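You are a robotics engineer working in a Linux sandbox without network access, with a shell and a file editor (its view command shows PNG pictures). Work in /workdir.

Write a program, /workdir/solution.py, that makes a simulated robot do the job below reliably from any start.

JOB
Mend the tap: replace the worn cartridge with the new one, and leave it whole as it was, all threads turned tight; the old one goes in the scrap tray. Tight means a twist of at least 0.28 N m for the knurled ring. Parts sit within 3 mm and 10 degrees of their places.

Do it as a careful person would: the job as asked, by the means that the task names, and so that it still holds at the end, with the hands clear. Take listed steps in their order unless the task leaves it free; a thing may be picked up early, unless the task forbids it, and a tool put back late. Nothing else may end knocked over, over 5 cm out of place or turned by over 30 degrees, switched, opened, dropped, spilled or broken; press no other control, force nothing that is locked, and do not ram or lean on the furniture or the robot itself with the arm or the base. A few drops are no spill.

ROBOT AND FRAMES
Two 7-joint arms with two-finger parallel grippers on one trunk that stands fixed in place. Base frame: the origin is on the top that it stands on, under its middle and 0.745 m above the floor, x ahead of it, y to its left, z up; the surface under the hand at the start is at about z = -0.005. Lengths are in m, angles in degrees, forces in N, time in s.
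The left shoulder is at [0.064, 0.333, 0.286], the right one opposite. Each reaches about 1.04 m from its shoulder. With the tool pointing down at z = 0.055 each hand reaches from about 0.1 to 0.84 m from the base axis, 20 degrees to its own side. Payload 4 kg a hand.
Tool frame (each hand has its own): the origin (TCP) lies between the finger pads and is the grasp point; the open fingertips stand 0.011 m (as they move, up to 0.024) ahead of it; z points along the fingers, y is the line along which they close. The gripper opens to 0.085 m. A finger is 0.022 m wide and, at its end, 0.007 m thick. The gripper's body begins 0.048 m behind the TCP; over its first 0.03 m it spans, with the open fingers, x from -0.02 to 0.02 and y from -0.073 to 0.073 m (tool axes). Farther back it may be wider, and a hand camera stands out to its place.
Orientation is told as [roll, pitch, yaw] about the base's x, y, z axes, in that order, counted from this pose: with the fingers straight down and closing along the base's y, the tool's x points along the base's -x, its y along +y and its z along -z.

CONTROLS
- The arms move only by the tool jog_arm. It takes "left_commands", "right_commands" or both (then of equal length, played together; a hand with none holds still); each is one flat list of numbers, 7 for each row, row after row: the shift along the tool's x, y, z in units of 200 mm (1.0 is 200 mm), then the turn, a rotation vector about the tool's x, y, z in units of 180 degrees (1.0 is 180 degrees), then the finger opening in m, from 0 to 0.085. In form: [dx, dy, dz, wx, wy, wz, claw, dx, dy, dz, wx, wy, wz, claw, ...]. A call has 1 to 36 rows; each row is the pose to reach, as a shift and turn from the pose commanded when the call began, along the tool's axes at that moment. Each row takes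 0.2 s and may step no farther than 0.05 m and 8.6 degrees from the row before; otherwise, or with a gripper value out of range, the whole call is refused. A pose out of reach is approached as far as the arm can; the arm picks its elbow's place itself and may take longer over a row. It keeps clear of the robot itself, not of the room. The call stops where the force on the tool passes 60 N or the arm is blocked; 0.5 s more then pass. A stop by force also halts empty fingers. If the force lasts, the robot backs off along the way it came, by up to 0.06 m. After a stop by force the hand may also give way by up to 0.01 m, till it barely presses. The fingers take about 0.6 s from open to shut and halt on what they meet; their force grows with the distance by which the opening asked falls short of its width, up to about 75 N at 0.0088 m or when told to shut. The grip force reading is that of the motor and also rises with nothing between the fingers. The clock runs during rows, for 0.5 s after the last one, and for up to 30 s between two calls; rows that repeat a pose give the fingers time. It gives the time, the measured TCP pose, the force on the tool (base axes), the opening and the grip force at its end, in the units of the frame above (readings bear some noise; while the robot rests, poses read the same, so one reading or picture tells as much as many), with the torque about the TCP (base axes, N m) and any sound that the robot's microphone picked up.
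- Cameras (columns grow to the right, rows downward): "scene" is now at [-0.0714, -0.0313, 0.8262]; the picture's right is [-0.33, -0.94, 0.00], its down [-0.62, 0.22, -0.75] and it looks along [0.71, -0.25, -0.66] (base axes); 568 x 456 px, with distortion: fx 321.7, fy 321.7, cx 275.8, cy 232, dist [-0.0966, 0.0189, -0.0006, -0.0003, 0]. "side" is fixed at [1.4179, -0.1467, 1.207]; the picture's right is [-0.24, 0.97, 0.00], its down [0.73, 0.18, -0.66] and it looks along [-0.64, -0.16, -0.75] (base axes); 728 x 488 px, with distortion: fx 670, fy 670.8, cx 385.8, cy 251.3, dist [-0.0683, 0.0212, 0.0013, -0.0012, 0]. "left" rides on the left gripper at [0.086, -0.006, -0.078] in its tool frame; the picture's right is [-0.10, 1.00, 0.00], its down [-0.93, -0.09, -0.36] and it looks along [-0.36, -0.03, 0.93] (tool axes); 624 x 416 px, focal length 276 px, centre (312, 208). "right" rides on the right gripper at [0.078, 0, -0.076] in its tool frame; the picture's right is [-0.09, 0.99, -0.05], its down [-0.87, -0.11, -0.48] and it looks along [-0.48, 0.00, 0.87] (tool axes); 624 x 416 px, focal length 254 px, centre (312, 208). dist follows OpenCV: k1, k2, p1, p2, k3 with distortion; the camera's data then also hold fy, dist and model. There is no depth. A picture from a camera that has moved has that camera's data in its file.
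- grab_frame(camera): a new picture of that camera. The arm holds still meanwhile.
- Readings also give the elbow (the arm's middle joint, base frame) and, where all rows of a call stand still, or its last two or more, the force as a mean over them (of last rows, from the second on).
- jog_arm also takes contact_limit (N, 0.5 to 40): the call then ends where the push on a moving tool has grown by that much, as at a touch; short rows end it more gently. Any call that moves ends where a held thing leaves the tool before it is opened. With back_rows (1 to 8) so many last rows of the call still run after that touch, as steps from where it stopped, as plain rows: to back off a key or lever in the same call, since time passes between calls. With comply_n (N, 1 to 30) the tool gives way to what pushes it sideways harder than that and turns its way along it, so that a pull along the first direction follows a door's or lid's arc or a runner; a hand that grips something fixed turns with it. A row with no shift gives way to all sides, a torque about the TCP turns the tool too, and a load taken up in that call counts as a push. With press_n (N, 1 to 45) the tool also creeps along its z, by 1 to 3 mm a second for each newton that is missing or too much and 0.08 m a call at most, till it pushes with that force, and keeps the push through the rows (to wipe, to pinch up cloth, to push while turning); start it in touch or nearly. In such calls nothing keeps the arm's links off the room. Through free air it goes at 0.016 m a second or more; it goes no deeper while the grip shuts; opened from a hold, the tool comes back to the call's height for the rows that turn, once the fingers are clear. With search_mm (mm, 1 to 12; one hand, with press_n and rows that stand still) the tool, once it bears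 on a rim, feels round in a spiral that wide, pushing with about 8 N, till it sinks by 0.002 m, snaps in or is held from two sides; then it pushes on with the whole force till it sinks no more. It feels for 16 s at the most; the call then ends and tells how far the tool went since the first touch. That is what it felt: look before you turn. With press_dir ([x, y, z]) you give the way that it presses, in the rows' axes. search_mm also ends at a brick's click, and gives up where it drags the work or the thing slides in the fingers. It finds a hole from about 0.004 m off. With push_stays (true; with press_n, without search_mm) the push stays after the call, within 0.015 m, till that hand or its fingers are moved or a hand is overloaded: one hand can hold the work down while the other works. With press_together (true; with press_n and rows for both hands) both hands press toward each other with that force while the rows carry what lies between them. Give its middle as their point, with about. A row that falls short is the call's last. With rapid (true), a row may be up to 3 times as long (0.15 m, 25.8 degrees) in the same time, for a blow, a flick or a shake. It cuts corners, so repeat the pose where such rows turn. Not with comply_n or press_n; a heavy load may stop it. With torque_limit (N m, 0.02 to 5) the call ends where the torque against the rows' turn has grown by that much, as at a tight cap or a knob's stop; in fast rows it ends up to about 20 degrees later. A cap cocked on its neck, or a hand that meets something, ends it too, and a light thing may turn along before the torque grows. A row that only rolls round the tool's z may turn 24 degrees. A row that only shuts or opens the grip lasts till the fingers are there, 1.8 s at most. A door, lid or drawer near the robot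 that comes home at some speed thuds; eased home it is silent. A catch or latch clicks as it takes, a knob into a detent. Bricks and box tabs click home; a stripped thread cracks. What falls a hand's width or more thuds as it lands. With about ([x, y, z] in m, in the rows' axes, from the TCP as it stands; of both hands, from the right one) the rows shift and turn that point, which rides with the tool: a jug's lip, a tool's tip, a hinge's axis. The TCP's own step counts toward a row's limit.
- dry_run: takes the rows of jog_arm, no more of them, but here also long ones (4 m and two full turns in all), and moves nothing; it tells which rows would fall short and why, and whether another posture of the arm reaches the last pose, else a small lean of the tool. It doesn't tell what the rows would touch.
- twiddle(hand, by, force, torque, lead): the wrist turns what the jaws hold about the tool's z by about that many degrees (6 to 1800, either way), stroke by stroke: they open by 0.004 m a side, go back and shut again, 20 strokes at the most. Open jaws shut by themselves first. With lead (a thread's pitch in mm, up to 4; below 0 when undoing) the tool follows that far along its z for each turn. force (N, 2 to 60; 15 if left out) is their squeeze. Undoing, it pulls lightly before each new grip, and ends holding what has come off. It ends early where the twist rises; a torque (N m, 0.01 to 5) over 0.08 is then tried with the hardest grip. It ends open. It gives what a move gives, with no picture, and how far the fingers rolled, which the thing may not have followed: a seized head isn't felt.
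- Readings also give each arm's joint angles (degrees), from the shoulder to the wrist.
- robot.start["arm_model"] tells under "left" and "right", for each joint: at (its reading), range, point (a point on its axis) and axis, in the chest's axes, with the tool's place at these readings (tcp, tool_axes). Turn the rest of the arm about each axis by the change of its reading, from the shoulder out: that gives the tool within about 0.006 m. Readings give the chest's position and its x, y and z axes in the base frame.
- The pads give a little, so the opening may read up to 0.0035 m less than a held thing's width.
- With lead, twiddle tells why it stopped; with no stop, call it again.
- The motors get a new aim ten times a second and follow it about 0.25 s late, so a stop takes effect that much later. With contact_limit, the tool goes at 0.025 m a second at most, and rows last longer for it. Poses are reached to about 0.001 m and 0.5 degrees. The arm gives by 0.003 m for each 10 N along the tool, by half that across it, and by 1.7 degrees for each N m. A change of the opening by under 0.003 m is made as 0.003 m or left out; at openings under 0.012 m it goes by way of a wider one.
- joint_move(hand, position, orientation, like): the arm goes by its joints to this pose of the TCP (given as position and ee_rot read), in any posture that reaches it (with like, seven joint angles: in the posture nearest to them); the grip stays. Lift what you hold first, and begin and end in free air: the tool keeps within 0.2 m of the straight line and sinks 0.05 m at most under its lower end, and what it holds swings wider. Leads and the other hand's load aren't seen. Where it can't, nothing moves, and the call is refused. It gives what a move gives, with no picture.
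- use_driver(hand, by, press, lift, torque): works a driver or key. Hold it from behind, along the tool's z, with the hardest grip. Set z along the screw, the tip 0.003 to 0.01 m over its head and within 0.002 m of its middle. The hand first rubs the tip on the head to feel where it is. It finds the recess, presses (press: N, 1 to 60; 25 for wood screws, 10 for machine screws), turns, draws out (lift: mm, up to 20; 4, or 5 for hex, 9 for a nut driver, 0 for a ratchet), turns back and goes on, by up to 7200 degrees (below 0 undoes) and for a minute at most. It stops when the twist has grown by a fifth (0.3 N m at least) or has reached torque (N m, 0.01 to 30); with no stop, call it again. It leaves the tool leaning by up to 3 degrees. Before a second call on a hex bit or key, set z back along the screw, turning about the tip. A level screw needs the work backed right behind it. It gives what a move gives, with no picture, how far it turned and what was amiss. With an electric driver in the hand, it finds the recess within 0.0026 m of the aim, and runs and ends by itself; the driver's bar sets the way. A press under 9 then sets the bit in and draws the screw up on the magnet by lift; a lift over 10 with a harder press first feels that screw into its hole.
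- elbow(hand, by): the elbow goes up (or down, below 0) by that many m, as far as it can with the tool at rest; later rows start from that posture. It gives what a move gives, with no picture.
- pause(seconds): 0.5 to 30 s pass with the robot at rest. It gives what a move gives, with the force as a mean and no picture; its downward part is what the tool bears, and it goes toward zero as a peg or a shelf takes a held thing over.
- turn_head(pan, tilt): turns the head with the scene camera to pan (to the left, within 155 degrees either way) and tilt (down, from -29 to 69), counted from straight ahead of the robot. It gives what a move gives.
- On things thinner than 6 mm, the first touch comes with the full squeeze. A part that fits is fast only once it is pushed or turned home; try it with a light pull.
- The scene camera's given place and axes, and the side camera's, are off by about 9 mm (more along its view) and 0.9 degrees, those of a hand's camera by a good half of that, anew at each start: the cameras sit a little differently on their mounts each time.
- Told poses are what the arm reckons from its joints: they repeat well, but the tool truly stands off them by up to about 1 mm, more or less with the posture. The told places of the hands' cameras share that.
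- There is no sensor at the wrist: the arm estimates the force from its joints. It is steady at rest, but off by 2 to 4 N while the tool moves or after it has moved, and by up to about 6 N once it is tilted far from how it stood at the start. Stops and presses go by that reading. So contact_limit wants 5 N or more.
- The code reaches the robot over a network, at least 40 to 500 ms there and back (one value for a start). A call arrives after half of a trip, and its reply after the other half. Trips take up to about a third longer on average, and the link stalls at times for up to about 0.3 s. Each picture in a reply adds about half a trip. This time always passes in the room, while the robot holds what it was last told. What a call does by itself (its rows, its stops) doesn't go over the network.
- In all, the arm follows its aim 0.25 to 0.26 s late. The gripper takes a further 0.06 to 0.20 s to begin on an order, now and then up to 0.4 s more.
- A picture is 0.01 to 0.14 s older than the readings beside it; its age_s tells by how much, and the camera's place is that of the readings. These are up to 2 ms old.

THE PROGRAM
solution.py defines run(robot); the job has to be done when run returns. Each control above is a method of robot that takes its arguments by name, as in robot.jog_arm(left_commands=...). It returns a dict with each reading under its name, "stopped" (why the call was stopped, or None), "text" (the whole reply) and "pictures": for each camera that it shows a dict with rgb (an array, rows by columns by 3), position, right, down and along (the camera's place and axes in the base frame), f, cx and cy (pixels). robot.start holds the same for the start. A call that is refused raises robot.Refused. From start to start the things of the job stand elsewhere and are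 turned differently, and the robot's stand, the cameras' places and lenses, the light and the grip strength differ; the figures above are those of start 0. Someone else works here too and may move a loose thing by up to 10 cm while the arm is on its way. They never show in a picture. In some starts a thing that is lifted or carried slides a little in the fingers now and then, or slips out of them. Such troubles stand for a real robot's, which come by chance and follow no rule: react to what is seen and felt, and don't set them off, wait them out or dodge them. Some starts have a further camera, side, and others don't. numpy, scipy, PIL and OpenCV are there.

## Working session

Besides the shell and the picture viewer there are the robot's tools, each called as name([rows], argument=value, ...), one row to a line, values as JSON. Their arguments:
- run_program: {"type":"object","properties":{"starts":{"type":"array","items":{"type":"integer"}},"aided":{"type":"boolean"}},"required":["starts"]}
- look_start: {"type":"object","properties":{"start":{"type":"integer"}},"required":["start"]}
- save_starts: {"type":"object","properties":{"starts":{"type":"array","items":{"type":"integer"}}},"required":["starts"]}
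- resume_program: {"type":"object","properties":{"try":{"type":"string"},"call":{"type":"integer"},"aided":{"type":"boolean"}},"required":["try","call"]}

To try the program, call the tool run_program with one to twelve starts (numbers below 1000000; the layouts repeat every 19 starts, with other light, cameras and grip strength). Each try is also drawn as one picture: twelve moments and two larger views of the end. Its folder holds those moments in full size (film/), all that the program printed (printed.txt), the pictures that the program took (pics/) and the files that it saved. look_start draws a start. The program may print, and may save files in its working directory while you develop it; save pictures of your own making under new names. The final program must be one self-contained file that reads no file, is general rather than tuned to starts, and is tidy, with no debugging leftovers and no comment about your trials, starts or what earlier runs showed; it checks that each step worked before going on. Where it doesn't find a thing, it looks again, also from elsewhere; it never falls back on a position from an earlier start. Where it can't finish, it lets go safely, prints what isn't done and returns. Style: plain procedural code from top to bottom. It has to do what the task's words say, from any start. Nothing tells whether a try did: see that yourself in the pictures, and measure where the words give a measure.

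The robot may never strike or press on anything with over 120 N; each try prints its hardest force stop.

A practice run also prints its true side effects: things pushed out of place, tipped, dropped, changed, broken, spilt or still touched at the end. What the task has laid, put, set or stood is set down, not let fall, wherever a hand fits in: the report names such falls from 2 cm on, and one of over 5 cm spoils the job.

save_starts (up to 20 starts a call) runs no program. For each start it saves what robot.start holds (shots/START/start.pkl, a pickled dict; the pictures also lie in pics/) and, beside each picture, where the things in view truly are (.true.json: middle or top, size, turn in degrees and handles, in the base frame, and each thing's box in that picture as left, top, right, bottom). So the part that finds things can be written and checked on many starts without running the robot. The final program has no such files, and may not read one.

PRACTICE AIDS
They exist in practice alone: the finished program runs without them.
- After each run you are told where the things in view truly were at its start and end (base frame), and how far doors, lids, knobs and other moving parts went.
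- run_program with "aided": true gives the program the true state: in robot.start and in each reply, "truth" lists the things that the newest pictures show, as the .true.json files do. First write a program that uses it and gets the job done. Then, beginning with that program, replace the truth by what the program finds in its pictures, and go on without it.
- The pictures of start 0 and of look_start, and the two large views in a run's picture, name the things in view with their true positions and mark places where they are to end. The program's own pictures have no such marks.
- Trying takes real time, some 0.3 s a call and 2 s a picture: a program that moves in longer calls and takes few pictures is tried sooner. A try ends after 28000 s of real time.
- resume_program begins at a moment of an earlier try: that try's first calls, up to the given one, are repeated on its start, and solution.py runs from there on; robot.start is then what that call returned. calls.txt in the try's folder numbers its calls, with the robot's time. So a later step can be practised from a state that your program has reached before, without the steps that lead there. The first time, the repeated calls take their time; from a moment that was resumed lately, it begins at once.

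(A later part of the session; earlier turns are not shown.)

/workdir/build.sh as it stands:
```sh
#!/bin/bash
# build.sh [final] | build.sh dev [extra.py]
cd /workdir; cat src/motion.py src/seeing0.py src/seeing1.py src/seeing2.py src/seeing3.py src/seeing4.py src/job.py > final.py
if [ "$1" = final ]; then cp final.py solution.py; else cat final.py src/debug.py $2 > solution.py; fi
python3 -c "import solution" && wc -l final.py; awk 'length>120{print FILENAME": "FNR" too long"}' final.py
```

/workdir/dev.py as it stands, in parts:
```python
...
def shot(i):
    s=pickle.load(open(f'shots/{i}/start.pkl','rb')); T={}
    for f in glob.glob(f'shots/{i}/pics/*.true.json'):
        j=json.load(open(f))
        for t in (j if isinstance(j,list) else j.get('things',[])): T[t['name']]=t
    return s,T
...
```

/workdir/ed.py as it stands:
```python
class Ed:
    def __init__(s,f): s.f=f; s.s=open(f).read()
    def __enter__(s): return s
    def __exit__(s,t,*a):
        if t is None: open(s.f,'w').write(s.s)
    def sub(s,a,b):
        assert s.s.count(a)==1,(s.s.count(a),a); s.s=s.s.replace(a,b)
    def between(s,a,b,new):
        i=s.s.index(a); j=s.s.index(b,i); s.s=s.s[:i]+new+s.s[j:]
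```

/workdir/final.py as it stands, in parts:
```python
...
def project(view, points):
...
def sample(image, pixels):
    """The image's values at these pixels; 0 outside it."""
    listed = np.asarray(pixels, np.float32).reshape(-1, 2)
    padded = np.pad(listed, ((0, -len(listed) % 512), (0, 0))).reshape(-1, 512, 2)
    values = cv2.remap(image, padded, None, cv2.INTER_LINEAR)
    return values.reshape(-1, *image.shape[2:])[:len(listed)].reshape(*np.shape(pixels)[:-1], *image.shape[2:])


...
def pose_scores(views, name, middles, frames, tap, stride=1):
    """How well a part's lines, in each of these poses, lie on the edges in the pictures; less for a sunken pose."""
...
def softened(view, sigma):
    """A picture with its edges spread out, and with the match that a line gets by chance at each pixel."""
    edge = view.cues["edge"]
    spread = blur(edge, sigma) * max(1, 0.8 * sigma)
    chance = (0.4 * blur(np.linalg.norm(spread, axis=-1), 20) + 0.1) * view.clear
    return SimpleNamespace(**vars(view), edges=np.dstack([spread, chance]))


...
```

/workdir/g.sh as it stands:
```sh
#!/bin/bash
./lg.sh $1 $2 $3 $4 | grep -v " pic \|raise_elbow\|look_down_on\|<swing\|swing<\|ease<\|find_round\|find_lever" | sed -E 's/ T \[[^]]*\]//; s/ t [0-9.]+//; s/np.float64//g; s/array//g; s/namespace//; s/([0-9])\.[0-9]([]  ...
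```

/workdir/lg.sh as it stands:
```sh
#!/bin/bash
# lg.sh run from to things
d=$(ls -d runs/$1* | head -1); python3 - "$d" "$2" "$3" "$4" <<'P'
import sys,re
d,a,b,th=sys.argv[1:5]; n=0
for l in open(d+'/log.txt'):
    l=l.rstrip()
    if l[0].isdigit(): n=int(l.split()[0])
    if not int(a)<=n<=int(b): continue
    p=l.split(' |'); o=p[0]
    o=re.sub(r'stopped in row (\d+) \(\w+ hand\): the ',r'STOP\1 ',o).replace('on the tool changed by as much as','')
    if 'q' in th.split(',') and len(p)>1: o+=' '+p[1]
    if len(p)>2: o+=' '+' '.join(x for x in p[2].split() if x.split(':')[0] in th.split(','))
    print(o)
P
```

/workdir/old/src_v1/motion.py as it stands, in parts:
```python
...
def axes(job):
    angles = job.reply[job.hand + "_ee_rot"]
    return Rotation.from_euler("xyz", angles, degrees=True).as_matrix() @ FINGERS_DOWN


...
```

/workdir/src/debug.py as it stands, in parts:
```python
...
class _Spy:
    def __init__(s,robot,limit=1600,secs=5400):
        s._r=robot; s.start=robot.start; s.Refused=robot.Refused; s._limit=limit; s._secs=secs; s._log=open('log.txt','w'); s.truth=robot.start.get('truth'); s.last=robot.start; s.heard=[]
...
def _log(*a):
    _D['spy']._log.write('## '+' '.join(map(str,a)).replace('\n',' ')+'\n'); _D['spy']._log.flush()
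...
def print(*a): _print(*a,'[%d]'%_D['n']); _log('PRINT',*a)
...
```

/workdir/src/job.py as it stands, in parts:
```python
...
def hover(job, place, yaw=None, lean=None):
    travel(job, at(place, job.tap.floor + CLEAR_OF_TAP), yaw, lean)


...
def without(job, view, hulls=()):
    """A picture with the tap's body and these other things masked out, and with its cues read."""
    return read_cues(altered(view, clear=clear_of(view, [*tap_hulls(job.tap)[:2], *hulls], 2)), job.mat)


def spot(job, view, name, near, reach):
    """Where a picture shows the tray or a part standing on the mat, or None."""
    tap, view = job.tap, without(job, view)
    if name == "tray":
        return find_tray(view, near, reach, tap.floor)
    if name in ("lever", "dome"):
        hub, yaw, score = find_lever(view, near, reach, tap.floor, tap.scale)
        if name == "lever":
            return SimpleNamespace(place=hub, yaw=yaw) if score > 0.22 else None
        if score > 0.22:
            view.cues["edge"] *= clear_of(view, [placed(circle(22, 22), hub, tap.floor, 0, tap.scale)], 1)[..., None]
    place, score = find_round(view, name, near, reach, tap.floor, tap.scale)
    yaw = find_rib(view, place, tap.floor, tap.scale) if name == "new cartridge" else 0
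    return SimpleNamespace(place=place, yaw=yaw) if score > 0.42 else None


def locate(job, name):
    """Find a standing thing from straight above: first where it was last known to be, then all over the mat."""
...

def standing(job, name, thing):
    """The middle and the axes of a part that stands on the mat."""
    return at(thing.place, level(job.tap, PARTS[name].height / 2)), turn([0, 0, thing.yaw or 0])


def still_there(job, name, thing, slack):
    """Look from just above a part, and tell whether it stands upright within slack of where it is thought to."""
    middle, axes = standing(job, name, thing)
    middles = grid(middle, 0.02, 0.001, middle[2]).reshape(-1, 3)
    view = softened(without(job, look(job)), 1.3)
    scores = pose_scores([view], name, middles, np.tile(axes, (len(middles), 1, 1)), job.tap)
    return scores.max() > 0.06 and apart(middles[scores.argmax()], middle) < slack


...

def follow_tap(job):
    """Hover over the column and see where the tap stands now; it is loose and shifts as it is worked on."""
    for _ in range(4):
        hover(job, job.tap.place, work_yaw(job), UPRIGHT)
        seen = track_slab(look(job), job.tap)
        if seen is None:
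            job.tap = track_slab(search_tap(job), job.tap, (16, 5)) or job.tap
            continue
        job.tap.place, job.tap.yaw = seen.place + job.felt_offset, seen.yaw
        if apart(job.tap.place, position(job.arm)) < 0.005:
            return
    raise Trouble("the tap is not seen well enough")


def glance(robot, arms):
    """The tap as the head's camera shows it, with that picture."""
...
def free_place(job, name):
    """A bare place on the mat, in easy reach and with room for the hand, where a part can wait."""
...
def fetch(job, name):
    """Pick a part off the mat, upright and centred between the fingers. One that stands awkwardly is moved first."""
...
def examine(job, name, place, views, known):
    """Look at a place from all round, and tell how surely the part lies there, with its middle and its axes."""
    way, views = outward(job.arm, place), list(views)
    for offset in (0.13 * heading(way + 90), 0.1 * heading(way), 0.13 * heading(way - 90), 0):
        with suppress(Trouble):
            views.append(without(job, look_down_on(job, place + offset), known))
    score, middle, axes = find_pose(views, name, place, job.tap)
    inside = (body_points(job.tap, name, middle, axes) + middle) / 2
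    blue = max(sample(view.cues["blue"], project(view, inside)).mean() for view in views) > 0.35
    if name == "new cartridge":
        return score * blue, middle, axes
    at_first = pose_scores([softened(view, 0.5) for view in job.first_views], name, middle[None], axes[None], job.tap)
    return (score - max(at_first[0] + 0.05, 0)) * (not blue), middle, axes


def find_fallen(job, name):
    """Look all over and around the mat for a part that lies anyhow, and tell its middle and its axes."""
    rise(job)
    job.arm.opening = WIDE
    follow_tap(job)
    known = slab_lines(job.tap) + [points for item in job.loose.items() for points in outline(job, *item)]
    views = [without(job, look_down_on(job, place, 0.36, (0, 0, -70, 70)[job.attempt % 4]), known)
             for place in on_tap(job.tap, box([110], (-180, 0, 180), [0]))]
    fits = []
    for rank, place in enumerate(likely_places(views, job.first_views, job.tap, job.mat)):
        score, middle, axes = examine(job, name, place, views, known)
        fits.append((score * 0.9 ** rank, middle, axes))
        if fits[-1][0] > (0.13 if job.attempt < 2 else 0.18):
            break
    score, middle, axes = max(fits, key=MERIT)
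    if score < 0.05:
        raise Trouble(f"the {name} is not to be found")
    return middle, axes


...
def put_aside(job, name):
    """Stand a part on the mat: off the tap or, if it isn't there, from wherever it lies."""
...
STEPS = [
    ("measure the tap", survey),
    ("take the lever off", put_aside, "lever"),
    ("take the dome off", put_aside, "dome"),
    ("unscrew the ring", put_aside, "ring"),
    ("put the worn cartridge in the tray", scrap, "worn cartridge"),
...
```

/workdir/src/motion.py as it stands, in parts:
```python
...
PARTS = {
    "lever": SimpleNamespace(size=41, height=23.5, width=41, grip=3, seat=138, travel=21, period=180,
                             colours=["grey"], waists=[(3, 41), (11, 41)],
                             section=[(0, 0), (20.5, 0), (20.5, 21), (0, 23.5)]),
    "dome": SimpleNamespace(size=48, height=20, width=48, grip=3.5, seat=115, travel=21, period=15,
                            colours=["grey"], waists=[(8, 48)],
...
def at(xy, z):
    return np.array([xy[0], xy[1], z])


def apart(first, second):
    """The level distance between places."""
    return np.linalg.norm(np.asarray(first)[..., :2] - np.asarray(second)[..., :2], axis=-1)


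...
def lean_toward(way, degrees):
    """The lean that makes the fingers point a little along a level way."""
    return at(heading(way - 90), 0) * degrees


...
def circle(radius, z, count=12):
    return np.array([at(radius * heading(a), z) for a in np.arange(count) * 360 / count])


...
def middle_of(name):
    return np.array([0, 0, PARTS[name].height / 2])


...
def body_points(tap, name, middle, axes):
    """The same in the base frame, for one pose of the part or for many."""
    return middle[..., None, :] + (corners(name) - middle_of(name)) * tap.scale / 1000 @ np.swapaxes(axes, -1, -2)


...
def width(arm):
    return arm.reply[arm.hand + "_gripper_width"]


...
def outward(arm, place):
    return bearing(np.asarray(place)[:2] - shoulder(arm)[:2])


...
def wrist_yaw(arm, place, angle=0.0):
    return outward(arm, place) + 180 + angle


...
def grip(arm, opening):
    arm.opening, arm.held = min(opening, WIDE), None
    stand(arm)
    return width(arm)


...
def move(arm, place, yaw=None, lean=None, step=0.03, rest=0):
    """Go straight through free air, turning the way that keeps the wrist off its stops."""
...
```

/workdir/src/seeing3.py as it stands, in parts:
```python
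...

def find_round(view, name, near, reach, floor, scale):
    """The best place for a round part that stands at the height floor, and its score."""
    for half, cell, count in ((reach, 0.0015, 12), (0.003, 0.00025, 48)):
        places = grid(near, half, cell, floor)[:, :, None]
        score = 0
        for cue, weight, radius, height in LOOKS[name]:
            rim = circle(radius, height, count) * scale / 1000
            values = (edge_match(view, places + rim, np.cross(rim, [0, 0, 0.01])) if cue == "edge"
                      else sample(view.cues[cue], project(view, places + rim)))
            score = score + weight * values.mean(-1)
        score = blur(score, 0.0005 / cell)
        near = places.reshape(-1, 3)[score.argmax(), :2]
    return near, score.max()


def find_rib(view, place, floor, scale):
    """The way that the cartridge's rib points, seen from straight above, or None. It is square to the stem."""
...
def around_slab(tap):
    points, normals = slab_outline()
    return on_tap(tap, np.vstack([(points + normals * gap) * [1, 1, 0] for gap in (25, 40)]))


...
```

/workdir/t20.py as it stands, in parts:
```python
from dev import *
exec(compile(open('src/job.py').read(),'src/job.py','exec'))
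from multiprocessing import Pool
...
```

```bash
cd /workdir && python3 - <<'E'
from ed import Ed
with Ed('src/seeing3.py') as e:
    e.sub('''def find_round(view,''','''def has_colour(views, name, middle, axes, scale):
    """Whether the pictures show a part's own colour where it would be in this pose; others are of a like size."""
    points = middle + (circle(0.4 * PARTS[name].size, 9, 24) - middle_of(name)) * scale / 1000 @ axes.T
    maps = [np.dstack([view.cues["blue"], view.cues["brass"], view.clear]) for view in views]
    blue, brass, seen = sum(sample(image, project(view, points)).sum(0) for image, view in zip(maps, views))
    return ("blue" if blue > 0.35 * seen else "brass" if brass > 0.5 * seen else "grey") in PARTS[name].colours


def find_round(view,''')
with Ed('src/job.py') as e:
    e.sub('''    yaw = find_rib(view, place, tap.floor, tap.scale) if name == "new cartridge" else 0
    return SimpleNamespace(place=place, yaw=yaw) if score > 0.42 else None
''','''    yaw = find_rib(view, place, tap.floor, tap.scale) if name == "new cartridge" else 0
    thing = SimpleNamespace(place=place, yaw=yaw)
    return thing if score > 0.42 and has_colour([view], name, *standing(job, name, thing), tap.scale) else None
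''')
    e.between('''    inside = (body_points(job.tap, name, middle, axes) + middle) / 2''','''def find_fallen''','''    if name != "new cartridge":     # the others were on the tap at first: what showed here then is something else
        before = [softened(view, 0.5) for view in job.first_views]
        score -= max(pose_scores(before, name, middle[None], axes[None], job.tap)[0] + 0.05, 0)
    return score * has_colour(views, name, middle, axes, job.tap.scale), middle, axes


''')
    e.sub('''    follow_tap(job)
    known = slab_lines''','''    for other in sorted(set(job.loose) - {"worn cartridge"}):       # it may have knocked them aside
        with suppress(Trouble):
            locate(job, other)
    follow_tap(job)
    known = slab_lines''')
    s=e.s; i=s.index('def standing('); j=s.index('def still_there('); blk=s[i:j]; s=s[:i]+s[j:]; k=s.index('def spot('); e.s=s[:k]+blk+s[k:]
E
cat > t26.py <<'E'
from t20 import *
def one(i):
    s,T=shot(i); job=SimpleNamespace(loose={})
    try: job.tap,view=glance(SimpleNamespace(start=s),None)
    except Exception as e: return '%d noglance'%i
    job.mat=around_slab(job.tap); t=spot(job,view,'new cartridge',job.tap.place,0.36)
    p,sc=find_round(without(job,view),'new cartridge',job.tap.place,0.36,0,1.0)
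    return '%d %s %.2f %.0f'%(i,t is not None,sc,1000*apart(p,T['new cartridge']['centre']) if 'new cartridge' in T else -1)
print(' | '.join(Pool(2).map(one,sorted(int(os.path.basename(d)) for d in glob.glob('shots/*')))))
E
python3 t26.py
```

```text
0 False 0.58 32 | 1 True 0.61 11 | 2 True 0.57 30 | 3 True 0.60 19 | 4 True 0.56 35 | 5 True 0.56 10 | 6 True 0.61 9 | 7 True 0.59 24 | 8 True 0.59 25 | 9 True 0.67 15 | 10 False 0.51 32 | 11 True 0.63 12 | 12 True 0.64 29 | 13 True 0.55 10 | 14 True 0.56 14 | 15 True 0.62 10 | 16 True 0.45 17 | 17 True 0.51 33 | 18 True 0.60 27
```

```bash
cd /workdir && sed -i 's/blue > 0.35 \* seen/blue > 0.15 * seen/' src/seeing3.py && python3 t26.py && cat > e7.py <<'E'

import random
def _drop(job,name):
    rng=_D.setdefault('rng',random.Random(int(job.tap.scale*1e6))); arm=job.arm
    put_aside(job,name); fetch(job,name); p=free_place(job,name); y=wrist_yaw(arm,p); hover(job,p,y)
    o=outward(arm,p); side=rng.choice([-1,1])
    move(arm,at(p,0.22),y,lean_toward(o+90*side,rng.choice([55,70])),rest=1)
    grip(arm,width(arm)+0.012); _log('DROP',name); hover(job,p,y)
STEPS[2:]=[s for k,n in enumerate(('lever','lever','lever')) for s in (('drop %d'%k,_drop,n),('recover %d'%k,put_aside,n))]
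_Spy.__init__.__defaults__=(600,2400)
E
./build.sh dev
```

```text
0 True 0.58 32 | 1 True 0.61 11 | 2 True 0.57 30 | 3 True 0.60 19 | 4 True 0.56 35 | 5 True 0.56 10 | 6 True 0.61 9 | 7 True 0.59 24 | 8 True 0.59 25 | 9 True 0.67 15 | 10 True 0.51 32 | 11 True 0.63 12 | 12 True 0.64 29 | 13 True 0.55 10 | 14 True 0.56 14 | 15 True 0.62 10 | 16 True 0.45 17 | 17 True 0.51 33 | 18 True 0.60 27
1825 final.py
```

run_program(starts=[10,23,31,38,87,90,91,92,93,94,95,96], aided=true)

```text
start 10: the program ran to its end; ended at 883 s after 478 calls; force stops 0; side effects: none; picture: runs/031_start10/film.png
truly, at the start (base frame, m): new cartridge middle [0.713, 0.048, 0.035], turned -65.0 degrees; chrome dome middle [0.497, -0.096, 0.121], turned 70.0 degrees; tap lever middle [0.526, -0.106, 0.147], turned 70.0 degrees; scrap tray top [0.597, 0.095, 0.004], turned -83.0 degrees; tap leaflet middle [0.231, -0.022, 0.117], turned 79.0 degrees; scrap tray middle [0.597, 0.095, 0.011], turned -83.0 degrees; mixer tap middle [0.529, -0.107, 0.056], turned 70.0 degrees; tap repair board middle [0.553, -0.134, -0.003], turned 76.0 degrees
truly, at the end (base frame, m): new cartridge middle [0.5, -0.097, 0.111], turned 70.0 degrees; chrome dome middle [0.498, -0.096, 0.121], turned -144.0 degrees; tap lever middle [0.528, -0.107, 0.147], turned 70.0 degrees; worn cartridge middle [0.598, 0.096, 0.039], turned -145.0 degrees; scrap tray top [0.598, 0.094, 0.004], turned -83.0 degrees; mixer tap middle [0.53, -0.108, 0.056], turned 70.0 degrees; tap repair board middle [0.554, -0.134, -0.003], turned 76.0 degrees; tap leaflet middle [0.231, -0.022, 0.117], turned 79.0 degrees; scrap tray middle [0.598, 0.094, 0.011], turned -83.0 degrees
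The tap is mended, and the worn cartridge is in the tray. [478]

start 23: the program ran to its end; ended at 910 s after 506 calls; force stops 0; side effects: none; picture: runs/031_start23/film.png
truly, at the start (base frame, m): new cartridge middle [0.748, -0.273, 0.037], turned 46.0 degrees; chrome dome middle [0.561, -0.305, 0.122], turned 45.0 degrees; tap lever middle [0.583, -0.327, 0.148], turned 45.0 degrees; scrap tray top [0.748, -0.139, 0.007], turned 62.0 degrees; tap leaflet middle [0.348, -0.044, 0.138], turned 61.0 degrees; mixer tap middle [0.585, -0.329, 0.057], turned 45.0 degrees; tap repair board middle [0.565, -0.347, -0.001], turned 48.0 degrees
truly, at the end (base frame, m): new cartridge middle [0.563, -0.306, 0.112], turned 45.0 degrees; chrome dome middle [0.562, -0.305, 0.122], turned 137.0 degrees; tap lever middle [0.584, -0.327, 0.148], turned 45.0 degrees; worn cartridge middle [0.749, -0.137, 0.041], turned -166.0 degrees; scrap tray top [0.748, -0.139, 0.007], turned 62.0 degrees; mixer tap middle [0.586, -0.329, 0.057], turned 44.0 degrees; tap repair board middle [0.566, -0.347, -0.001], turned 48.0 degrees; tap leaflet middle [0.348, -0.044, 0.138], turned 61.0 degrees; scrap tray middle [0.748, -0.139, 0.014], turned 62.0 degrees
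Trying to put the dome on: the dome slipped out of the fingers. [331]
Trying to put the dome on: the dome slipped out of the fingers. [376]
The tap is mended, and the worn cartridge is in the tray. [506]

start 31: the program ran to its end; ended at 740 s after 414 calls; force stops 0; side effects: none; picture: runs/031_start31/film.png
truly, at the start (base frame, m): new cartridge middle [0.62, 0.225, 0.043], turned 19.0 degrees; chrome dome middle [0.542, 0.034, 0.134], turned 94.0 degrees; tap lever middle [0.575, 0.037, 0.162], turned 94.0 degrees; scrap tray top [0.484, 0.226, 0.01], turned -172.0 degrees; tap leaflet middle [0.246, 0.025, 0.136], turned 97.0 degrees; mixer tap middle [0.577, 0.037, 0.065], turned 94.0 degrees; scrap tray middle [0.484, 0.226, 0.017], turned -172.0 degrees; tap repair board middle [0.587, 0.038, 0.003], turned 94.0 degrees
truly, at the end (base frame, m): new cartridge middle [0.544, 0.034, 0.124], turned 94.0 degrees; chrome dome middle [0.543, 0.034, 0.134], turned 63.0 degrees; tap lever middle [0.576, 0.036, 0.162], turned 94.0 degrees; worn cartridge middle [0.484, 0.224, 0.047], turned -14.0 degrees; scrap tray top [0.484, 0.226, 0.01], turned -172.0 degrees; mixer tap middle [0.579, 0.036, 0.065], turned 94.0 degrees; tap repair board middle [0.588, 0.037, 0.003], turned 94.0 degrees; scrap tray middle [0.484, 0.226, 0.017], turned -172.0 degrees; tap leaflet middle [0.246, 0.025, 0.136], turned 97.0 degrees
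The tap is mended, and the worn cartridge is in the tray. [414]

start 38: the program ran to its end; ended at 723 s after 424 calls; force stops 0; side effects: none; picture: runs/031_start38/film.png
truly, at the start (base frame, m): new cartridge middle [0.829, -0.392, 0.038], turned -100.0 degrees; chrome dome middle [0.607, -0.399, 0.127], turned 46.0 degrees; tap lever middle [0.63, -0.421, 0.154], turned 46.0 degrees; scrap tray top [0.767, -0.267, 0.006], turned 38.0 degrees; tap leaflet middle [0.436, -0.155, 0.131], turned 56.0 degrees; mixer tap middle [0.632, -0.423, 0.06], turned 46.0 degrees; tap repair board middle [0.634, -0.439, -0.001], turned 51.0 degrees
truly, at the end (base frame, m): new cartridge middle [0.608, -0.399, 0.117], turned 48.0 degrees; chrome dome middle [0.607, -0.399, 0.127], turned -164.0 degrees; tap lever middle [0.63, -0.421, 0.154], turned 46.0 degrees; worn cartridge middle [0.769, -0.265, 0.042], turned -175.0 degrees; scrap tray top [0.767, -0.268, 0.006], turned 38.0 degrees; mixer tap middle [0.632, -0.423, 0.06], turned 47.0 degrees; tap repair board middle [0.635, -0.439, -0.001], turned 51.0 degrees; scrap tray middle [0.767, -0.268, 0.013], turned 38.0 degrees; tap leaflet middle [0.436, -0.155, 0.131], turned 56.0 degrees
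The tap is mended, and the worn cartridge is in the tray. [424]

start 87: the program ran to its end; ended at 855 s after 467 calls; force stops 0; side effects: none; picture: runs/031_start87/film.png
truly, at the start (base frame, m): new cartridge middle [0.626, -0.351, 0.037], turned 28.0 degrees; chrome dome middle [0.353, -0.412, 0.129], turned 46.0 degrees; tap lever middle [0.377, -0.435, 0.157], turned 46.0 degrees; scrap tray top [0.515, -0.238, 0.004], turned 47.0 degrees; tap leaflet middle [0.283, -0.109, 0.129], turned 42.0 degrees; mixer tap middle [0.379, -0.437, 0.059], turned 46.0 degrees; tap repair board middle [0.395, -0.47, -0.003], turned 37.0 degrees; scrap tray middle [0.515, -0.238, 0.011], turned 47.0 degrees
truly, at the end (base frame, m): new cartridge middle [0.355, -0.415, 0.119], turned 46.0 degrees; chrome dome middle [0.354, -0.414, 0.129], turned 178.0 degrees; tap lever middle [0.378, -0.437, 0.157], turned 46.0 degrees; worn cartridge middle [0.517, -0.238, 0.041], turned -170.0 degrees; scrap tray top [0.516, -0.24, 0.004], turned 47.0 degrees; mixer tap middle [0.379, -0.439, 0.059], turned 46.0 degrees; tap repair board middle [0.396, -0.472, -0.003], turned 37.0 degrees; scrap tray middle [0.516, -0.24, 0.011], turned 47.0 degrees; tap leaflet middle [0.283, -0.109, 0.129], turned 42.0 degrees
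The tap is mended, and the worn cartridge is in the tray. [467]

start 90: the program ran to its end; ended at 504 s after 251 calls; force stops 0; side effects: mixer was pushed out of place; picture: runs/031_start90/film.png
truly, at the start (base frame, m): new cartridge middle [0.609, 0.098, 0.035], turned 101.0 degrees; chrome dome middle [0.496, -0.106, 0.118], turned 70.0 degrees; tap lever middle [0.524, -0.116, 0.143], turned 70.0 degrees; scrap tray top [0.506, 0.113, 0.006], turned -41.0 degrees; scrap tray middle [0.506, 0.113, 0.012], turned -41.0 degrees; tap leaflet middle [0.224, -0.014, 0.129], turned 74.0 degrees; mixer tap middle [0.527, -0.117, 0.055], turned 70.0 degrees
truly, at the end (base frame, m): new cartridge middle [0.609, 0.098, 0.035], turned 101.0 degrees; knurled ring middle [0.497, -0.37, 0.01], turned 79.0 degrees; chrome dome middle [0.593, -0.3, 0.011], turned -176.0 degrees; tap lever middle [0.461, -0.27, 0.015], turned 70.0 degrees; worn cartridge middle [0.493, -0.109, 0.109], turned -113.0 degrees; scrap tray top [0.506, 0.113, 0.006], turned -41.0 degrees; tap repair board middle [0.531, -0.144, -0.001], turned 77.0 degrees; mixer tap middle [0.466, -0.095, 0.055], turned -116.0 degrees
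Trying to unscrew the ring: the ring slipped out of the fingers. [130]
Trying to put the worn cartridge in the tray: the tap is not to be found. [192]
Trying to put the worn cartridge in the tray: the tap is not to be found. [204]
Trying to put the worn cartridge in the tray: the tap is not to be found. [216]
Trying to put the worn cartridge in the tray: the tap is not to be found. [228]
Trying to put the worn cartridge in the tray: the tap is not to be found. [239]
Trying to put the worn cartridge in the tray: the tap is not to be found. [250]
Not done: put the worn cartridge in the tray; put the new cartridge in; screw the ring tight; put the dome on; put the lever on; check the whole tap. [251]

start 91: the program ran to its end; ended at 786 s after 436 calls; force stops 0; side effects: none; picture: runs/031_start91/film.png
truly, at the start (base frame, m): new cartridge middle [0.676, -0.037, 0.038], turned -154.0 degrees; chrome dome middle [0.457, -0.248, 0.122], turned 63.0 degrees; tap lever middle [0.484, -0.262, 0.147], turned 63.0 degrees; scrap tray top [0.583, -0.004, 0.009], turned 168.0 degrees; mixer tap middle [0.486, -0.263, 0.058], turned 63.0 degrees; tap leaflet middle [0.286, 0.033, 0.124], turned 51.0 degrees; tap repair board middle [0.492, -0.255, 0.001], turned 51.0 degrees; scrap tray middle [0.583, -0.004, 0.015], turned 168.0 degrees
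truly, at the end (base frame, m): new cartridge middle [0.459, -0.249, 0.112], turned 63.0 degrees; chrome dome middle [0.458, -0.248, 0.122], turned -149.0 degrees; tap lever middle [0.485, -0.262, 0.147], turned 62.0 degrees; worn cartridge middle [0.583, -0.003, 0.042], turned -147.0 degrees; scrap tray top [0.584, -0.004, 0.009], turned 168.0 degrees; mixer tap middle [0.487, -0.263, 0.058], turned 63.0 degrees; tap repair board middle [0.493, -0.256, 0.001], turned 51.0 degrees; tap leaflet middle [0.286, 0.033, 0.124], turned 51.0 degrees; scrap tray middle [0.584, -0.004, 0.015], turned 168.0 degrees
The tap is mended, and the worn cartridge is in the tray. [436]

start 92: the program ran to its end; ended at 1631 s after 650 calls; force stops 0; side effects: mixer cartridge worn on the floor; mixer cartridge worn was dropped, not set down; picture: runs/031_start92/film.png
truly, at the start (base frame, m): new cartridge middle [0.343, 0.23, 0.038], turned 81.0 degrees; chrome dome middle [0.437, 0.253, 0.129], turned 117.0 degrees; tap lever middle [0.466, 0.268, 0.157], turned 117.0 degrees; scrap tray top [0.336, 0.45, 0.005], turned 19.0 degrees; tap leaflet middle [0.212, 0.058, 0.131], turned 115.0 degrees; scrap tray middle [0.336, 0.45, 0.012], turned 19.0 degrees; mixer tap middle [0.469, 0.269, 0.06], turned 117.0 degrees; tap repair board middle [0.477, 0.255, -0.002], turned 126.0 degrees
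truly, at the end (base frame, m): new cartridge middle [0.344, 0.23, 0.038], turned 81.0 degrees; knurled ring middle [0.466, 0.463, 0.01], turned 81.0 degrees; chrome dome middle [0.558, 0.0, 0.012], turned -33.0 degrees; tap lever middle [0.561, 0.116, 0.016], turned 117.0 degrees; scrap tray top [0.336, 0.45, 0.005], turned 19.0 degrees; mixer tap middle [0.469, 0.27, 0.06], turned 117.0 degrees; tap repair board middle [0.478, 0.256, -0.002], turned 126.0 degrees; tap leaflet middle [0.212, 0.058, 0.131], turned 115.0 degrees
Trying to put the worn cartridge in the tray: the worn cartridge slipped out of the fingers. [216]
Trying to put the worn cartridge in the tray: the fingers missed the worn cartridge. [305]
Trying to put the worn cartridge in the tray: the worn cartridge is not to be found. [383]
Trying to put the worn cartridge in the tray: the fingers missed the worn cartridge. [472]
Trying to put the worn cartridge in the tray: the fingers missed the worn cartridge. [559]
Trying to put the worn cartridge in the tray: the fingers missed the worn cartridge. [647]
Not done: put the worn cartridge in the tray; put the new cartridge in; screw the ring tight; put the dome on; put the lever on; check the whole tap. [650]

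start 93: the program ran to its end; ended at 921 s after 489 calls; force stops 0; side effects: none; picture: runs/031_start93/film.png
truly, at the start (base frame, m): new cartridge middle [0.706, 0.061, 0.038], turned -125.0 degrees; chrome dome middle [0.55, -0.093, 0.126], turned 68.0 degrees; tap lever middle [0.579, -0.104, 0.153], turned 68.0 degrees; scrap tray top [0.614, 0.124, 0.007], turned 87.0 degrees; tap leaflet middle [0.255, -0.064, 0.124], turned 67.0 degrees; scrap tray middle [0.614, 0.124, 0.014], turned 87.0 degrees; mixer tap middle [0.581, -0.105, 0.059], turned 68.0 degrees
truly, at the end (base frame, m): new cartridge middle [0.552, -0.093, 0.116], turned 68.0 degrees; chrome dome middle [0.551, -0.092, 0.126], turned -161.0 degrees; tap lever middle [0.58, -0.104, 0.153], turned 68.0 degrees; worn cartridge middle [0.615, 0.126, 0.042], turned -142.0 degrees; scrap tray top [0.615, 0.124, 0.007], turned 87.0 degrees; mixer tap middle [0.583, -0.105, 0.059], turned 68.0 degrees; tap repair board middle [0.582, -0.129, 0.0], turned 78.0 degrees; tap leaflet middle [0.255, -0.064, 0.124], turned 67.0 degrees; scrap tray middle [0.615, 0.124, 0.014], turned 87.0 degrees
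The tap is mended, and the worn cartridge is in the tray. [489]

start 94: the program ran to its end; ended at 915 s after 475 calls; force stops 0; side effects: none; picture: runs/031_start94/film.png
truly, at the start (base frame, m): new cartridge middle [0.375, 0.466, 0.038], turned -108.0 degrees; chrome dome middle [0.412, 0.294, 0.121], turned 148.0 degrees; tap lever middle [0.428, 0.319, 0.147], turned 148.0 degrees; scrap tray top [0.246, 0.51, 0.008], turned 30.0 degrees; tap leaflet middle [0.312, 0.065, 0.139], turned 139.0 degrees; mixer tap middle [0.429, 0.321, 0.058], turned 148.0 degrees; tap repair board middle [0.454, 0.332, 0.001], turned 137.0 degrees
truly, at the end (base frame, m): new cartridge middle [0.414, 0.295, 0.112], turned 148.0 degrees; chrome dome middle [0.414, 0.294, 0.121], turned 118.0 degrees; tap lever middle [0.43, 0.32, 0.147], turned 149.0 degrees; worn cartridge middle [0.245, 0.509, 0.042], turned 65.0 degrees; scrap tray top [0.247, 0.511, 0.008], turned 30.0 degrees; mixer tap middle [0.431, 0.322, 0.058], turned 148.0 degrees; tap repair board middle [0.455, 0.332, 0.001], turned 137.0 degrees; scrap tray middle [0.247, 0.511, 0.016], turned 30.0 degrees; tap leaflet middle [0.312, 0.065, 0.139], turned 139.0 degrees
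Trying to screw the ring tight: the ring slipped out of the fingers. [254]
The tap is mended, and the worn cartridge is in the tray. [475]

start 95: the program ran to its end; ended at 1017 s after 538 calls; force stops 0; side effects: none; picture: runs/031_start95/film.png
truly, at the start (base frame, m): new cartridge middle [0.829, -0.392, 0.038], turned -100.0 degrees; chrome dome middle [0.607, -0.399, 0.127], turned 46.0 degrees; tap lever middle [0.63, -0.421, 0.154], turned 46.0 degrees; scrap tray top [0.767, -0.267, 0.006], turned 38.0 degrees; tap leaflet middle [0.436, -0.155, 0.131], turned 56.0 degrees
truly, at the end (base frame, m): new cartridge middle [0.61, -0.4, 0.117], turned 63.0 degrees; chrome dome middle [0.608, -0.399, 0.127], turned -147.0 degrees; tap lever middle [0.637, -0.414, 0.154], turned 64.0 degrees; worn cartridge middle [0.768, -0.265, 0.042], turned -176.0 degrees; scrap tray top [0.768, -0.268, 0.006], turned 38.0 degrees; mixer tap middle [0.64, -0.415, 0.06], turned 63.0 degrees; tap repair board middle [0.636, -0.439, -0.001], turned 51.0 degrees; scrap tray middle [0.768, -0.268, 0.013], turned 38.0 degrees; tap leaflet middle [0.436, -0.155, 0.131], turned 56.0 degrees
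Trying to take the lever off: the lever does not stand where it was put. [87]
Trying to unscrew the ring: the ring slipped out of the fingers. [214]
The tap is mended, and the worn cartridge is in the tray. [538]

start 96: the program ran to its end; ended at 728 s after 409 calls; force stops 0; side effects: none; picture: runs/031_start96/film.png
truly, at the start (base frame, m): new cartridge middle [0.773, -0.265, 0.033], turned -171.0 degrees; chrome dome middle [0.601, -0.33, 0.12], turned 44.0 degrees; tap lever middle [0.623, -0.352, 0.146], turned 44.0 degrees; scrap tray top [0.715, -0.166, 0.002], turned -43.0 degrees; tap leaflet middle [0.366, -0.099, 0.13], turned 39.0 degrees
truly, at the end (base frame, m): new cartridge middle [0.605, -0.334, 0.11], turned 42.0 degrees; chrome dome middle [0.604, -0.332, 0.12], turned -172.0 degrees; tap lever middle [0.625, -0.357, 0.146], turned 40.0 degrees; worn cartridge middle [0.715, -0.165, 0.037], turned -166.0 degrees; scrap tray top [0.715, -0.166, 0.002], turned -43.0 degrees; mixer tap middle [0.626, -0.359, 0.054], turned 39.0 degrees; tap repair board middle [0.62, -0.368, -0.005], turned 56.0 degrees; scrap tray middle [0.715, -0.166, 0.009], turned -43.0 degrees; tap leaflet middle [0.366, -0.099, 0.13], turned 39.0 degrees
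The tap is mended, and the worn cartridge is in the tray. [409]
```

```bash
cd /workdir && ./lg.sh 031_start90 108 182 knur,mixe | grep -v " pic \|ease<" | sed -E 's/ t [0-9.]+//; s/np.float64//g; s/array//g; s/namespace//; s/force on the tool changed//' | cut -c1-190
```

```text
109 grip<turn_back<unscrew [496.0 -106.0 136.5] [0.2 -0.1 -64.8] F [-0.3 -0.2 -1.8] T [-0.09 0.01 -0.07] w 51.3   knur:496,-106,114/-131/0 mixe:527,-117,55/70/0
110 roll<turn_back<unscrew [495.9 -106.1 136.4] [-0.1 0.0 119.1] F [-1.4 0.0 -0.5] T [-0.11 -0.26 0.01] w 51.3   knur:496,-106,114/-131/0 mixe:527,-117,55/70/0
111 move<turn_back<unscrew [496.0 -105.6 136.3] [-0.1 0.0 119.4] F [0.8 -1.2 -0.6] T [0.07 0.08 0.0] w 51.3   knur:496,-106,114/-131/0 mixe:527,-117,55/70/0
112 grip<unscrew<take_off [496.4 -105.5 136.4] [0.0 0.0 119.4] F [-0.7 -1.6 -2.4] T [0.12 0.0 -0.11] w 38.4   knur:496,-106,114/-131/0 mixe:527,-117,55/70/0
113 roll<unscrew<take_off [496.1 -105.5 137.0] [0.0 0.0 -64.8] F [0.6 0.9 -0.4] T [-0.36 0.28 -0.01] w 38.4   knur:496,-106,115/45/0 mixe:527,-117,55/70/0
114 slide<unscrew<take_off [496.0 -105.5 137.0] [0.0 0.0 -64.9] F [3.0 2.2 -9.2] T [-0.3 0.21 0.02] w 38.4   knur:496,-106,115/45/0 mixe:527,-117,55/70/0
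116 grip<turn_back<unscrew [496.1 -105.5 137.0] [0.0 0.0 -64.9] F [0.9 0.6 -0.5] T [-0.32 0.26 -0.01] w 51.6   knur:496,-106,115/45/0 mixe:527,-117,55/70/0
117 roll<turn_back<unscrew [495.6 -106.0 136.9] [-0.1 -0.1 118.8] F [-0.1 0.2 -1.6] T [0.01 0.02 -0.06] w 51.6   knur:496,-106,115/45/0 mixe:527,-117,55/70/0
118 move<turn_back<unscrew [495.7 -106.0 137.2] [-0.1 -0.1 119.1] F [0.0 0.0 -1.6] T [0.02 0.04 -0.05] w 51.6   knur:496,-106,115/45/0 mixe:527,-117,55/70/0
119 grip<unscrew<take_off [496.2 -105.7 137.4] [-0.2 -0.1 119.1] F [-0.1 -0.6 -1.3] T [0.15 0.12 -0.14] w 38.7   knur:496,-106,115/45/0 mixe:527,-117,55/70/0
120 roll<unscrew<take_off [496.1 -105.1 137.9] [-0.1 0.0 -64.6] F [-1.0 2.2 -0.7] T [-0.02 -0.06 -0.1] w 38.7   knur:496,-106,116/-139/0 mixe:527,-117,55/70/0
121 slide<unscrew<take_off [496.0 -105.2 137.9] [-0.1 0.0 -64.6] F [1.1 3.2 -8.1] T [0.04 -0.12 -0.09] w 38.7   knur:496,-106,116/-139/0 mixe:527,-117,55/70/0
123 grip<turn_back<unscrew [496.3 -106.0 137.8] [-0.1 0.0 -64.9] F [0.1 0.2 -0.9] T [-0.25 0.03 -0.23] w 51.6   knur:496,-106,116/-139/0 mixe:527,-117,55/70/0
124 roll<turn_back<unscrew [495.8 -105.5 138.2] [0.1 0.1 119.1] F [-0.5 -0.5 -1.1] T [0.04 -0.2 -0.07] w 51.6   knur:496,-106,116/-139/0 mixe:527,-117,55/70/0
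125 move<turn_back<unscrew [496.1 -105.8 137.7] [0.2 0.1 119.4] F [-0.3 -0.6 -0.8] T [0.0 -0.05 -0.1] w 51.6   knur:496,-106,116/-139/0 mixe:527,-117,55/70/0
126 grip<unscrew<take_off [496.3 -105.7 137.9] [0.1 0.1 119.4] F [-0.4 -0.5 -0.2] T [0.03 -0.19 -0.1] w 38.7   knur:496,-106,116/-139/0 mixe:527,-117,55/70/0
127 roll<unscrew<take_off [496.2 -105.5 138.1] [-0.1 -0.2 -64.7] F [-0.6 -0.6 -1.3] T [0.16 -0.11 -0.23] w 38.7   knur:496,-106,116/37/0 mixe:527,-117,55/70/0
128 slide<unscrew<take_off [495.7 -105.6 142.6] [-0.1 -0.2 -64.9] F [0.3 -1.0 -1.8] T [-0.11 0.01 -0.13] w 38.7   knur:496,-106,121/36/0 mixe:527,-117,55/70/0
129 slide<pull<unscrew [496.6 -106.0 167.2] [0.0 -0.2 -64.9] F [0.5 1.5 -2.2] T [-0.15 0.08 -0.05] w 38.7   knur:497,-106,145/36/0 mixe:527,-117,55/70/0
## free_place ('ring', ([ 0.4396, -0.3547]))
130 move<rise<travel [495.9 -105.9 226.4] [-0.1 0.0 -64.9] F [-0.6 1.3 -0.6] T [-0.25 -0.06 -0.03] w 0.0 STOP3 held thing left the tool;(M)  knur:494,-108,126/34/22 mixe:527,-117,55/70/0
## PRINT Trying to unscrew the ring: the ring slipped out of the fingers.
132 grip<get_clear [495.9 -105.9 226.3] [-0.1 0.0 -64.9] F [-1.1 0.8 -0.7] T [-0.18 -0.09 -0.03] w 12.0   knur:494,-108,126/34/22 mixe:527,-117,55/70/0
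133 move<travel<hover [496.2 -105.1 226.8] [-0.1 0.0 166.9] F [-1.1 -0.4 -0.9] T [0.05 -0.06 -0.16] w 12.0   knur:494,-108,126/34/22 mixe:527,-117,55/70/0
134 move<travel<hover [496.2 -105.9 227.2] [-0.1 0.0 159.9] F [-0.6 -1.1 -0.6] T [0.09 -0.04 -0.04] w 12.0   knur:494,-108,126/34/22 mixe:527,-117,55/70/0
## track_slab (place=([ 0.4959, -0.1064]), yaw=(-20.079932500876534), floor=(0.0014792659644463672), scale=(0.931496772156032))
136 move<come_over<feel_column [495.9 -105.6 157.9] [0.0 -0.1 -107.8] F [-1.2 -0.5 -0.1] T [-0.03 -0.23 0.03] w 50.7   knur:494,-108,126/34/22 mixe:527,-117,55/70/0
137 slide<creep<touch_down [496.3 -105.8 134.8] [0.0 -0.1 -107.9] F [-0.8 -2.6 0.3] T [0.43 -0.11 -0.02] w 50.7   knur:494,-108,126/34/22 mixe:527,-117,55/70/0
138 move<move_exactly<squeeze [496.3 -105.9 134.9] [0.0 0.0 -107.9] F [-0.8 -2.6 0.4] T [0.41 -0.1 -0.02] w 50.7   knur:494,-108,126/34/22 mixe:527,-117,55/70/0
139 grip<squeeze<feel_column [494.9 -105.2 135.4] [-0.3 -0.1 -107.7] F [-4.1 -0.2 1.3] T [0.24 -0.02 -0.08] w 39.3   knur:494,-108,126/34/22 mixe:527,-117,55/70/0
140 feel_column<take_off<put_aside [494.9 -105.2 135.4] [-0.3 -0.1 -107.7] F [-4.1 -0.2 1.4] T [0.24 -0.04 -0.09] w 39.3   knur:494,-108,126/34/22 mixe:527,-117,55/70/0
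141 grip<feel_column<take_off [496.4 -106.4 135.1] [0.2 0.1 -107.7] F [-0.8 -0.3 0.1] T [-0.04 -0.03 0.03] w 51.3   knur:494,-108,126/34/22 mixe:527,-117,55/70/0
142 move<move_exactly<squeeze [494.7 -105.7 134.7] [0.0 0.1 162.4] F [-1.3 -0.1 0.2] T [-0.06 -0.19 -0.04] w 51.3   knur:494,-108,126/34/22 mixe:527,-117,55/70/0
143 grip<squeeze<feel_column [494.2 -108.1 135.0] [0.2 -0.3 162.1] F [-2.4 -4.1 0.9] T [-0.3 0.32 -0.22] w 39.6   knur:495,-107,126/34/21 mixe:527,-117,55/70/0
144 feel_column<take_off<put_aside [494.2 -108.1 135.0] [0.2 -0.3 162.1] F [-2.4 -4.0 1.0] T [-0.31 0.32 -0.24] w 39.6   knur:495,-107,126/34/21 mixe:527,-117,55/70/0
145 grip<feel_column<take_off [494.2 -108.1 134.9] [0.2 -0.2 162.1] F [0.0 0.7 -0.7] T [-0.22 0.3 -0.22] w 50.7   knur:495,-107,126/34/21 mixe:527,-117,55/70/0
146 move<rise<travel [495.0 -105.7 226.6] [0.0 0.2 162.1] F [0.0 -0.3 -0.6] T [0.02 0.23 -0.07] w 50.7   knur:495,-107,126/34/21 mixe:527,-117,55/70/0
147 move<travel<hover [495.8 -105.6 226.1] [0.0 0.2 160.1] F [0.1 -0.5 0.4] T [-0.09 0.13 -0.03] w 50.7   knur:495,-107,126/34/21 mixe:527,-117,55/70/0
## track_slab (place=([ 0.4957, -0.1064]), yaw=(-20.093587039181905), floor=(0.0014792659644463672), scale=(0.931496772156032))
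## feel_column [-0.0018 -0.0017]
149 move<take_off<put_aside [496.0 -106.0 226.3] [-0.2 0.1 119.2] F [-1.5 -0.7 -2.3] T [-0.03 -0.22 -0.14] w 50.7   knur:495,-107,126/34/21 mixe:527,-117,55/70/0
150 move<come_over<take_off [494.2 -108.0 157.5] [-0.1 0.1 119.3] F [0.4 -0.1 -1.5] T [-0.11 0.22 0.01] w 50.7   knur:495,-107,126/34/21 mixe:527,-117,55/70/0
151 slide<creep<touch_down [493.8 -108.2 134.8] [-0.1 0.1 119.3] F [-0.2 -0.1 -0.9] T [-0.01 0.03 -0.13] w 50.7   knur:495,-107,126/34/21 mixe:527,-117,55/70/0
152 move<move_exactly<squeeze [493.8 -108.2 134.8] [-0.2 0.1 119.3] F [-0.1 -0.1 -0.9] T [-0.01 0.05 -0.13] w 50.7   knur:495,-107,126/34/21 mixe:527,-117,55/70/0
153 grip<squeeze<take_off [494.1 -108.2 134.8] [0.0 0.0 119.0] F [-0.3 -0.7 -0.5] T [-0.05 0.03 0.01] w 39.6   knur:494,-107,126/34/21 mixe:527,-117,55/70/0
154 slide<press<unscrew [494.1 -108.2 134.7] [-0.2 0.0 119.0] F [-5.4 -3.3 16.4] T [-0.1 0.11 0.02] w 39.6   knur:495,-107,126/34/21 mixe:527,-117,55/70/0
155 slide<press<unscrew [494.2 -108.1 134.7] [-0.2 0.0 119.0] F [-6.3 -3.7 19.8] T [-0.11 0.14 0.01] w 39.6   knur:495,-107,126/34/21 mixe:527,-117,55/70/0
156 roll<unscrew<take_off [496.6 -108.8 134.8] [0.0 0.3 159.0] F [-2.4 -3.8 16.9] T [-0.26 0.05 -0.02] w 39.6   knur:497,-108,126/74/21 mixe:527,-117,55/70/0
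158 roll<unscrew<take_off [495.9 -104.0 136.9] [0.6 0.2 -64.7] F [3.9 6.4 -1.3] T [0.11 0.32 -0.09] w 39.6   knur:495,-104,128/-150/20 mixe:523,-117,55/71/0
160 grip<turn_back<unscrew [495.7 -104.2 136.6] [0.5 0.3 -64.8] F [0.9 0.5 -2.4] T [-0.11 0.26 -0.04] w 51.9   knur:495,-105,126/-151/21 mixe:523,-117,55/71/0
161 roll<turn_back<unscrew [494.0 -107.7 137.3] [-0.1 -0.1 118.8] F [-0.4 -0.9 -1.7] T [0.01 0.04 -0.08] w 51.9   knur:495,-105,126/-151/21 mixe:523,-117,55/71/0
162 move<turn_back<unscrew [494.1 -107.7 135.6] [-0.1 0.0 119.1] F [0.2 0.1 -2.0] T [-0.03 0.16 -0.05] w 51.9   knur:495,-105,126/-151/21 mixe:523,-117,55/71/0
163 grip<unscrew<take_off [496.6 -106.8 137.1] [-0.6 -0.2 119.0] F [3.5 2.7 -0.4] T [-0.16 -0.06 -0.1] w 38.7   knur:494,-105,126/-151/20 mixe:523,-117,55/71/0
164 roll<unscrew<take_off [489.4 -106.5 136.5] [-0.7 0.5 -65.0] F [-9.5 0.6 1.1] T [-0.08 0.24 -0.08] w 38.7   knur:491,-109,125/24/20 mixe:523,-118,55/71/0
166 grip<turn_back<unscrew [489.6 -106.5 136.5] [-0.8 0.5 -65.1] F [-1.0 0.1 -1.5] T [0.03 -0.01 -0.07] w 51.3   knur:493,-107,116/26/0 mixe:523,-118,55/71/0
167 roll<turn_back<unscrew [493.7 -107.5 136.8] [0.1 0.1 118.9] F [0.3 -1.6 -1.6] T [0.18 0.19 -0.07] w 51.3   knur:493,-107,116/26/0 mixe:523,-118,55/71/0
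168 move<turn_back<unscrew [493.8 -107.5 136.8] [0.1 0.0 119.2] F [0.2 -1.5 -1.6] T [0.19 0.18 -0.08] w 51.3   knur:493,-107,116/26/0 mixe:523,-118,55/71/0
169 grip<unscrew<take_off [493.5 -107.7 136.9] [0.2 0.0 119.2] F [0.1 -1.6 0.8] T [0.11 0.33 -0.07] w 38.1   knur:493,-107,116/26/0 mixe:523,-118,55/71/0
170 roll<unscrew<take_off [494.5 -108.5 136.7] [0.2 0.0 -65.6] F [2.3 -1.4 0.8] T [0.09 -0.05 -0.34] w 38.1   knur:495,-109,116/-159/0 mixe:466,-95,55/-116/0
171 slide<unscrew<take_off [493.9 -108.4 142.0] [-0.3 0.1 -64.8] F [-2.0 -1.2 -1.5] T [0.02 -0.18 0.03] w 38.1   knur:494,-109,121/-158/1 mixe:466,-95,55/-116/0
172 slide<pull<unscrew [494.5 -108.4 165.4] [-0.2 0.1 -65.0] F [0.1 0.1 -1.3] T [-0.15 0.11 -0.31] w 38.1   knur:494,-109,145/-158/1 mixe:466,-95,55/-116/0
## free_place ('ring', ([ 0.4978, -0.3694]))
173 move<rise<travel [493.9 -109.0 227.1] [-0.2 0.1 -64.9] F [0.8 0.5 -0.2] T [-0.1 0.24 -0.1] w 38.1   knur:494,-110,206/-158/0 mixe:466,-95,55/-116/0
174 move<travel<hover [497.6 -369.5 226.3] [0.0 0.1 171.7] F [0.7 0.2 -0.5] T [-0.17 0.09 -0.06] w 38.1   knur:496,-369,205/78/0 mixe:466,-95,55/-116/0
175 move<set_down<park [497.1 -369.5 53.8] [0.0 0.0 171.7] F [0.8 -0.4 -1.5] T [0.01 0.1 0.04] w 38.1   knur:496,-369,33/78/0 mixe:466,-95,55/-116/0
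176 slide<creep<touch_down [497.9 -369.9 31.0] [0.0 0.1 171.7] F [-0.1 -0.6 -0.5] T [-0.02 0.07 -0.04] w 38.1 STOP12 force on the tool change  knur:497,-370,10/79/0 mixe:466,-95,55/-116/0
177 slide<creep<touch_down [498.0 -369.8 31.0] [0.1 0.1 171.6] F [-1.0 -0.3 3.1] T [-0.08 0.09 -0.06] w 38.1   knur:497,-369,10/78/0 mixe:466,-95,55/-116/0
179 grip<let_go<park [498.0 -369.9 31.0] [0.0 0.1 171.7] F [0.2 -0.5 -1.1] T [0.0 0.06 -0.03] w 51.6   knur:497,-370,10/79/0 mixe:466,-95,55/-116/0
180 slide<let_go<park [497.4 -369.6 71.2] [0.0 0.1 171.7] F [1.2 -1.1 -0.9] T [0.09 0.4 -0.31] w 51.6   knur:497,-370,10/79/0 mixe:466,-95,55/-116/0
## still_there ('ring', np.True_)
## STAGE put the worn cartridge in the tray 181
182 move<rise<travel [497.6 -369.5 227.2] [0.0 0.2 171.7] F [0.7 -1.1 -0.7] T [0.13 0.29 -0.06] w 51.6   knur:497,-370,10/79/0 mixe:466,-95,55/-116/0
```

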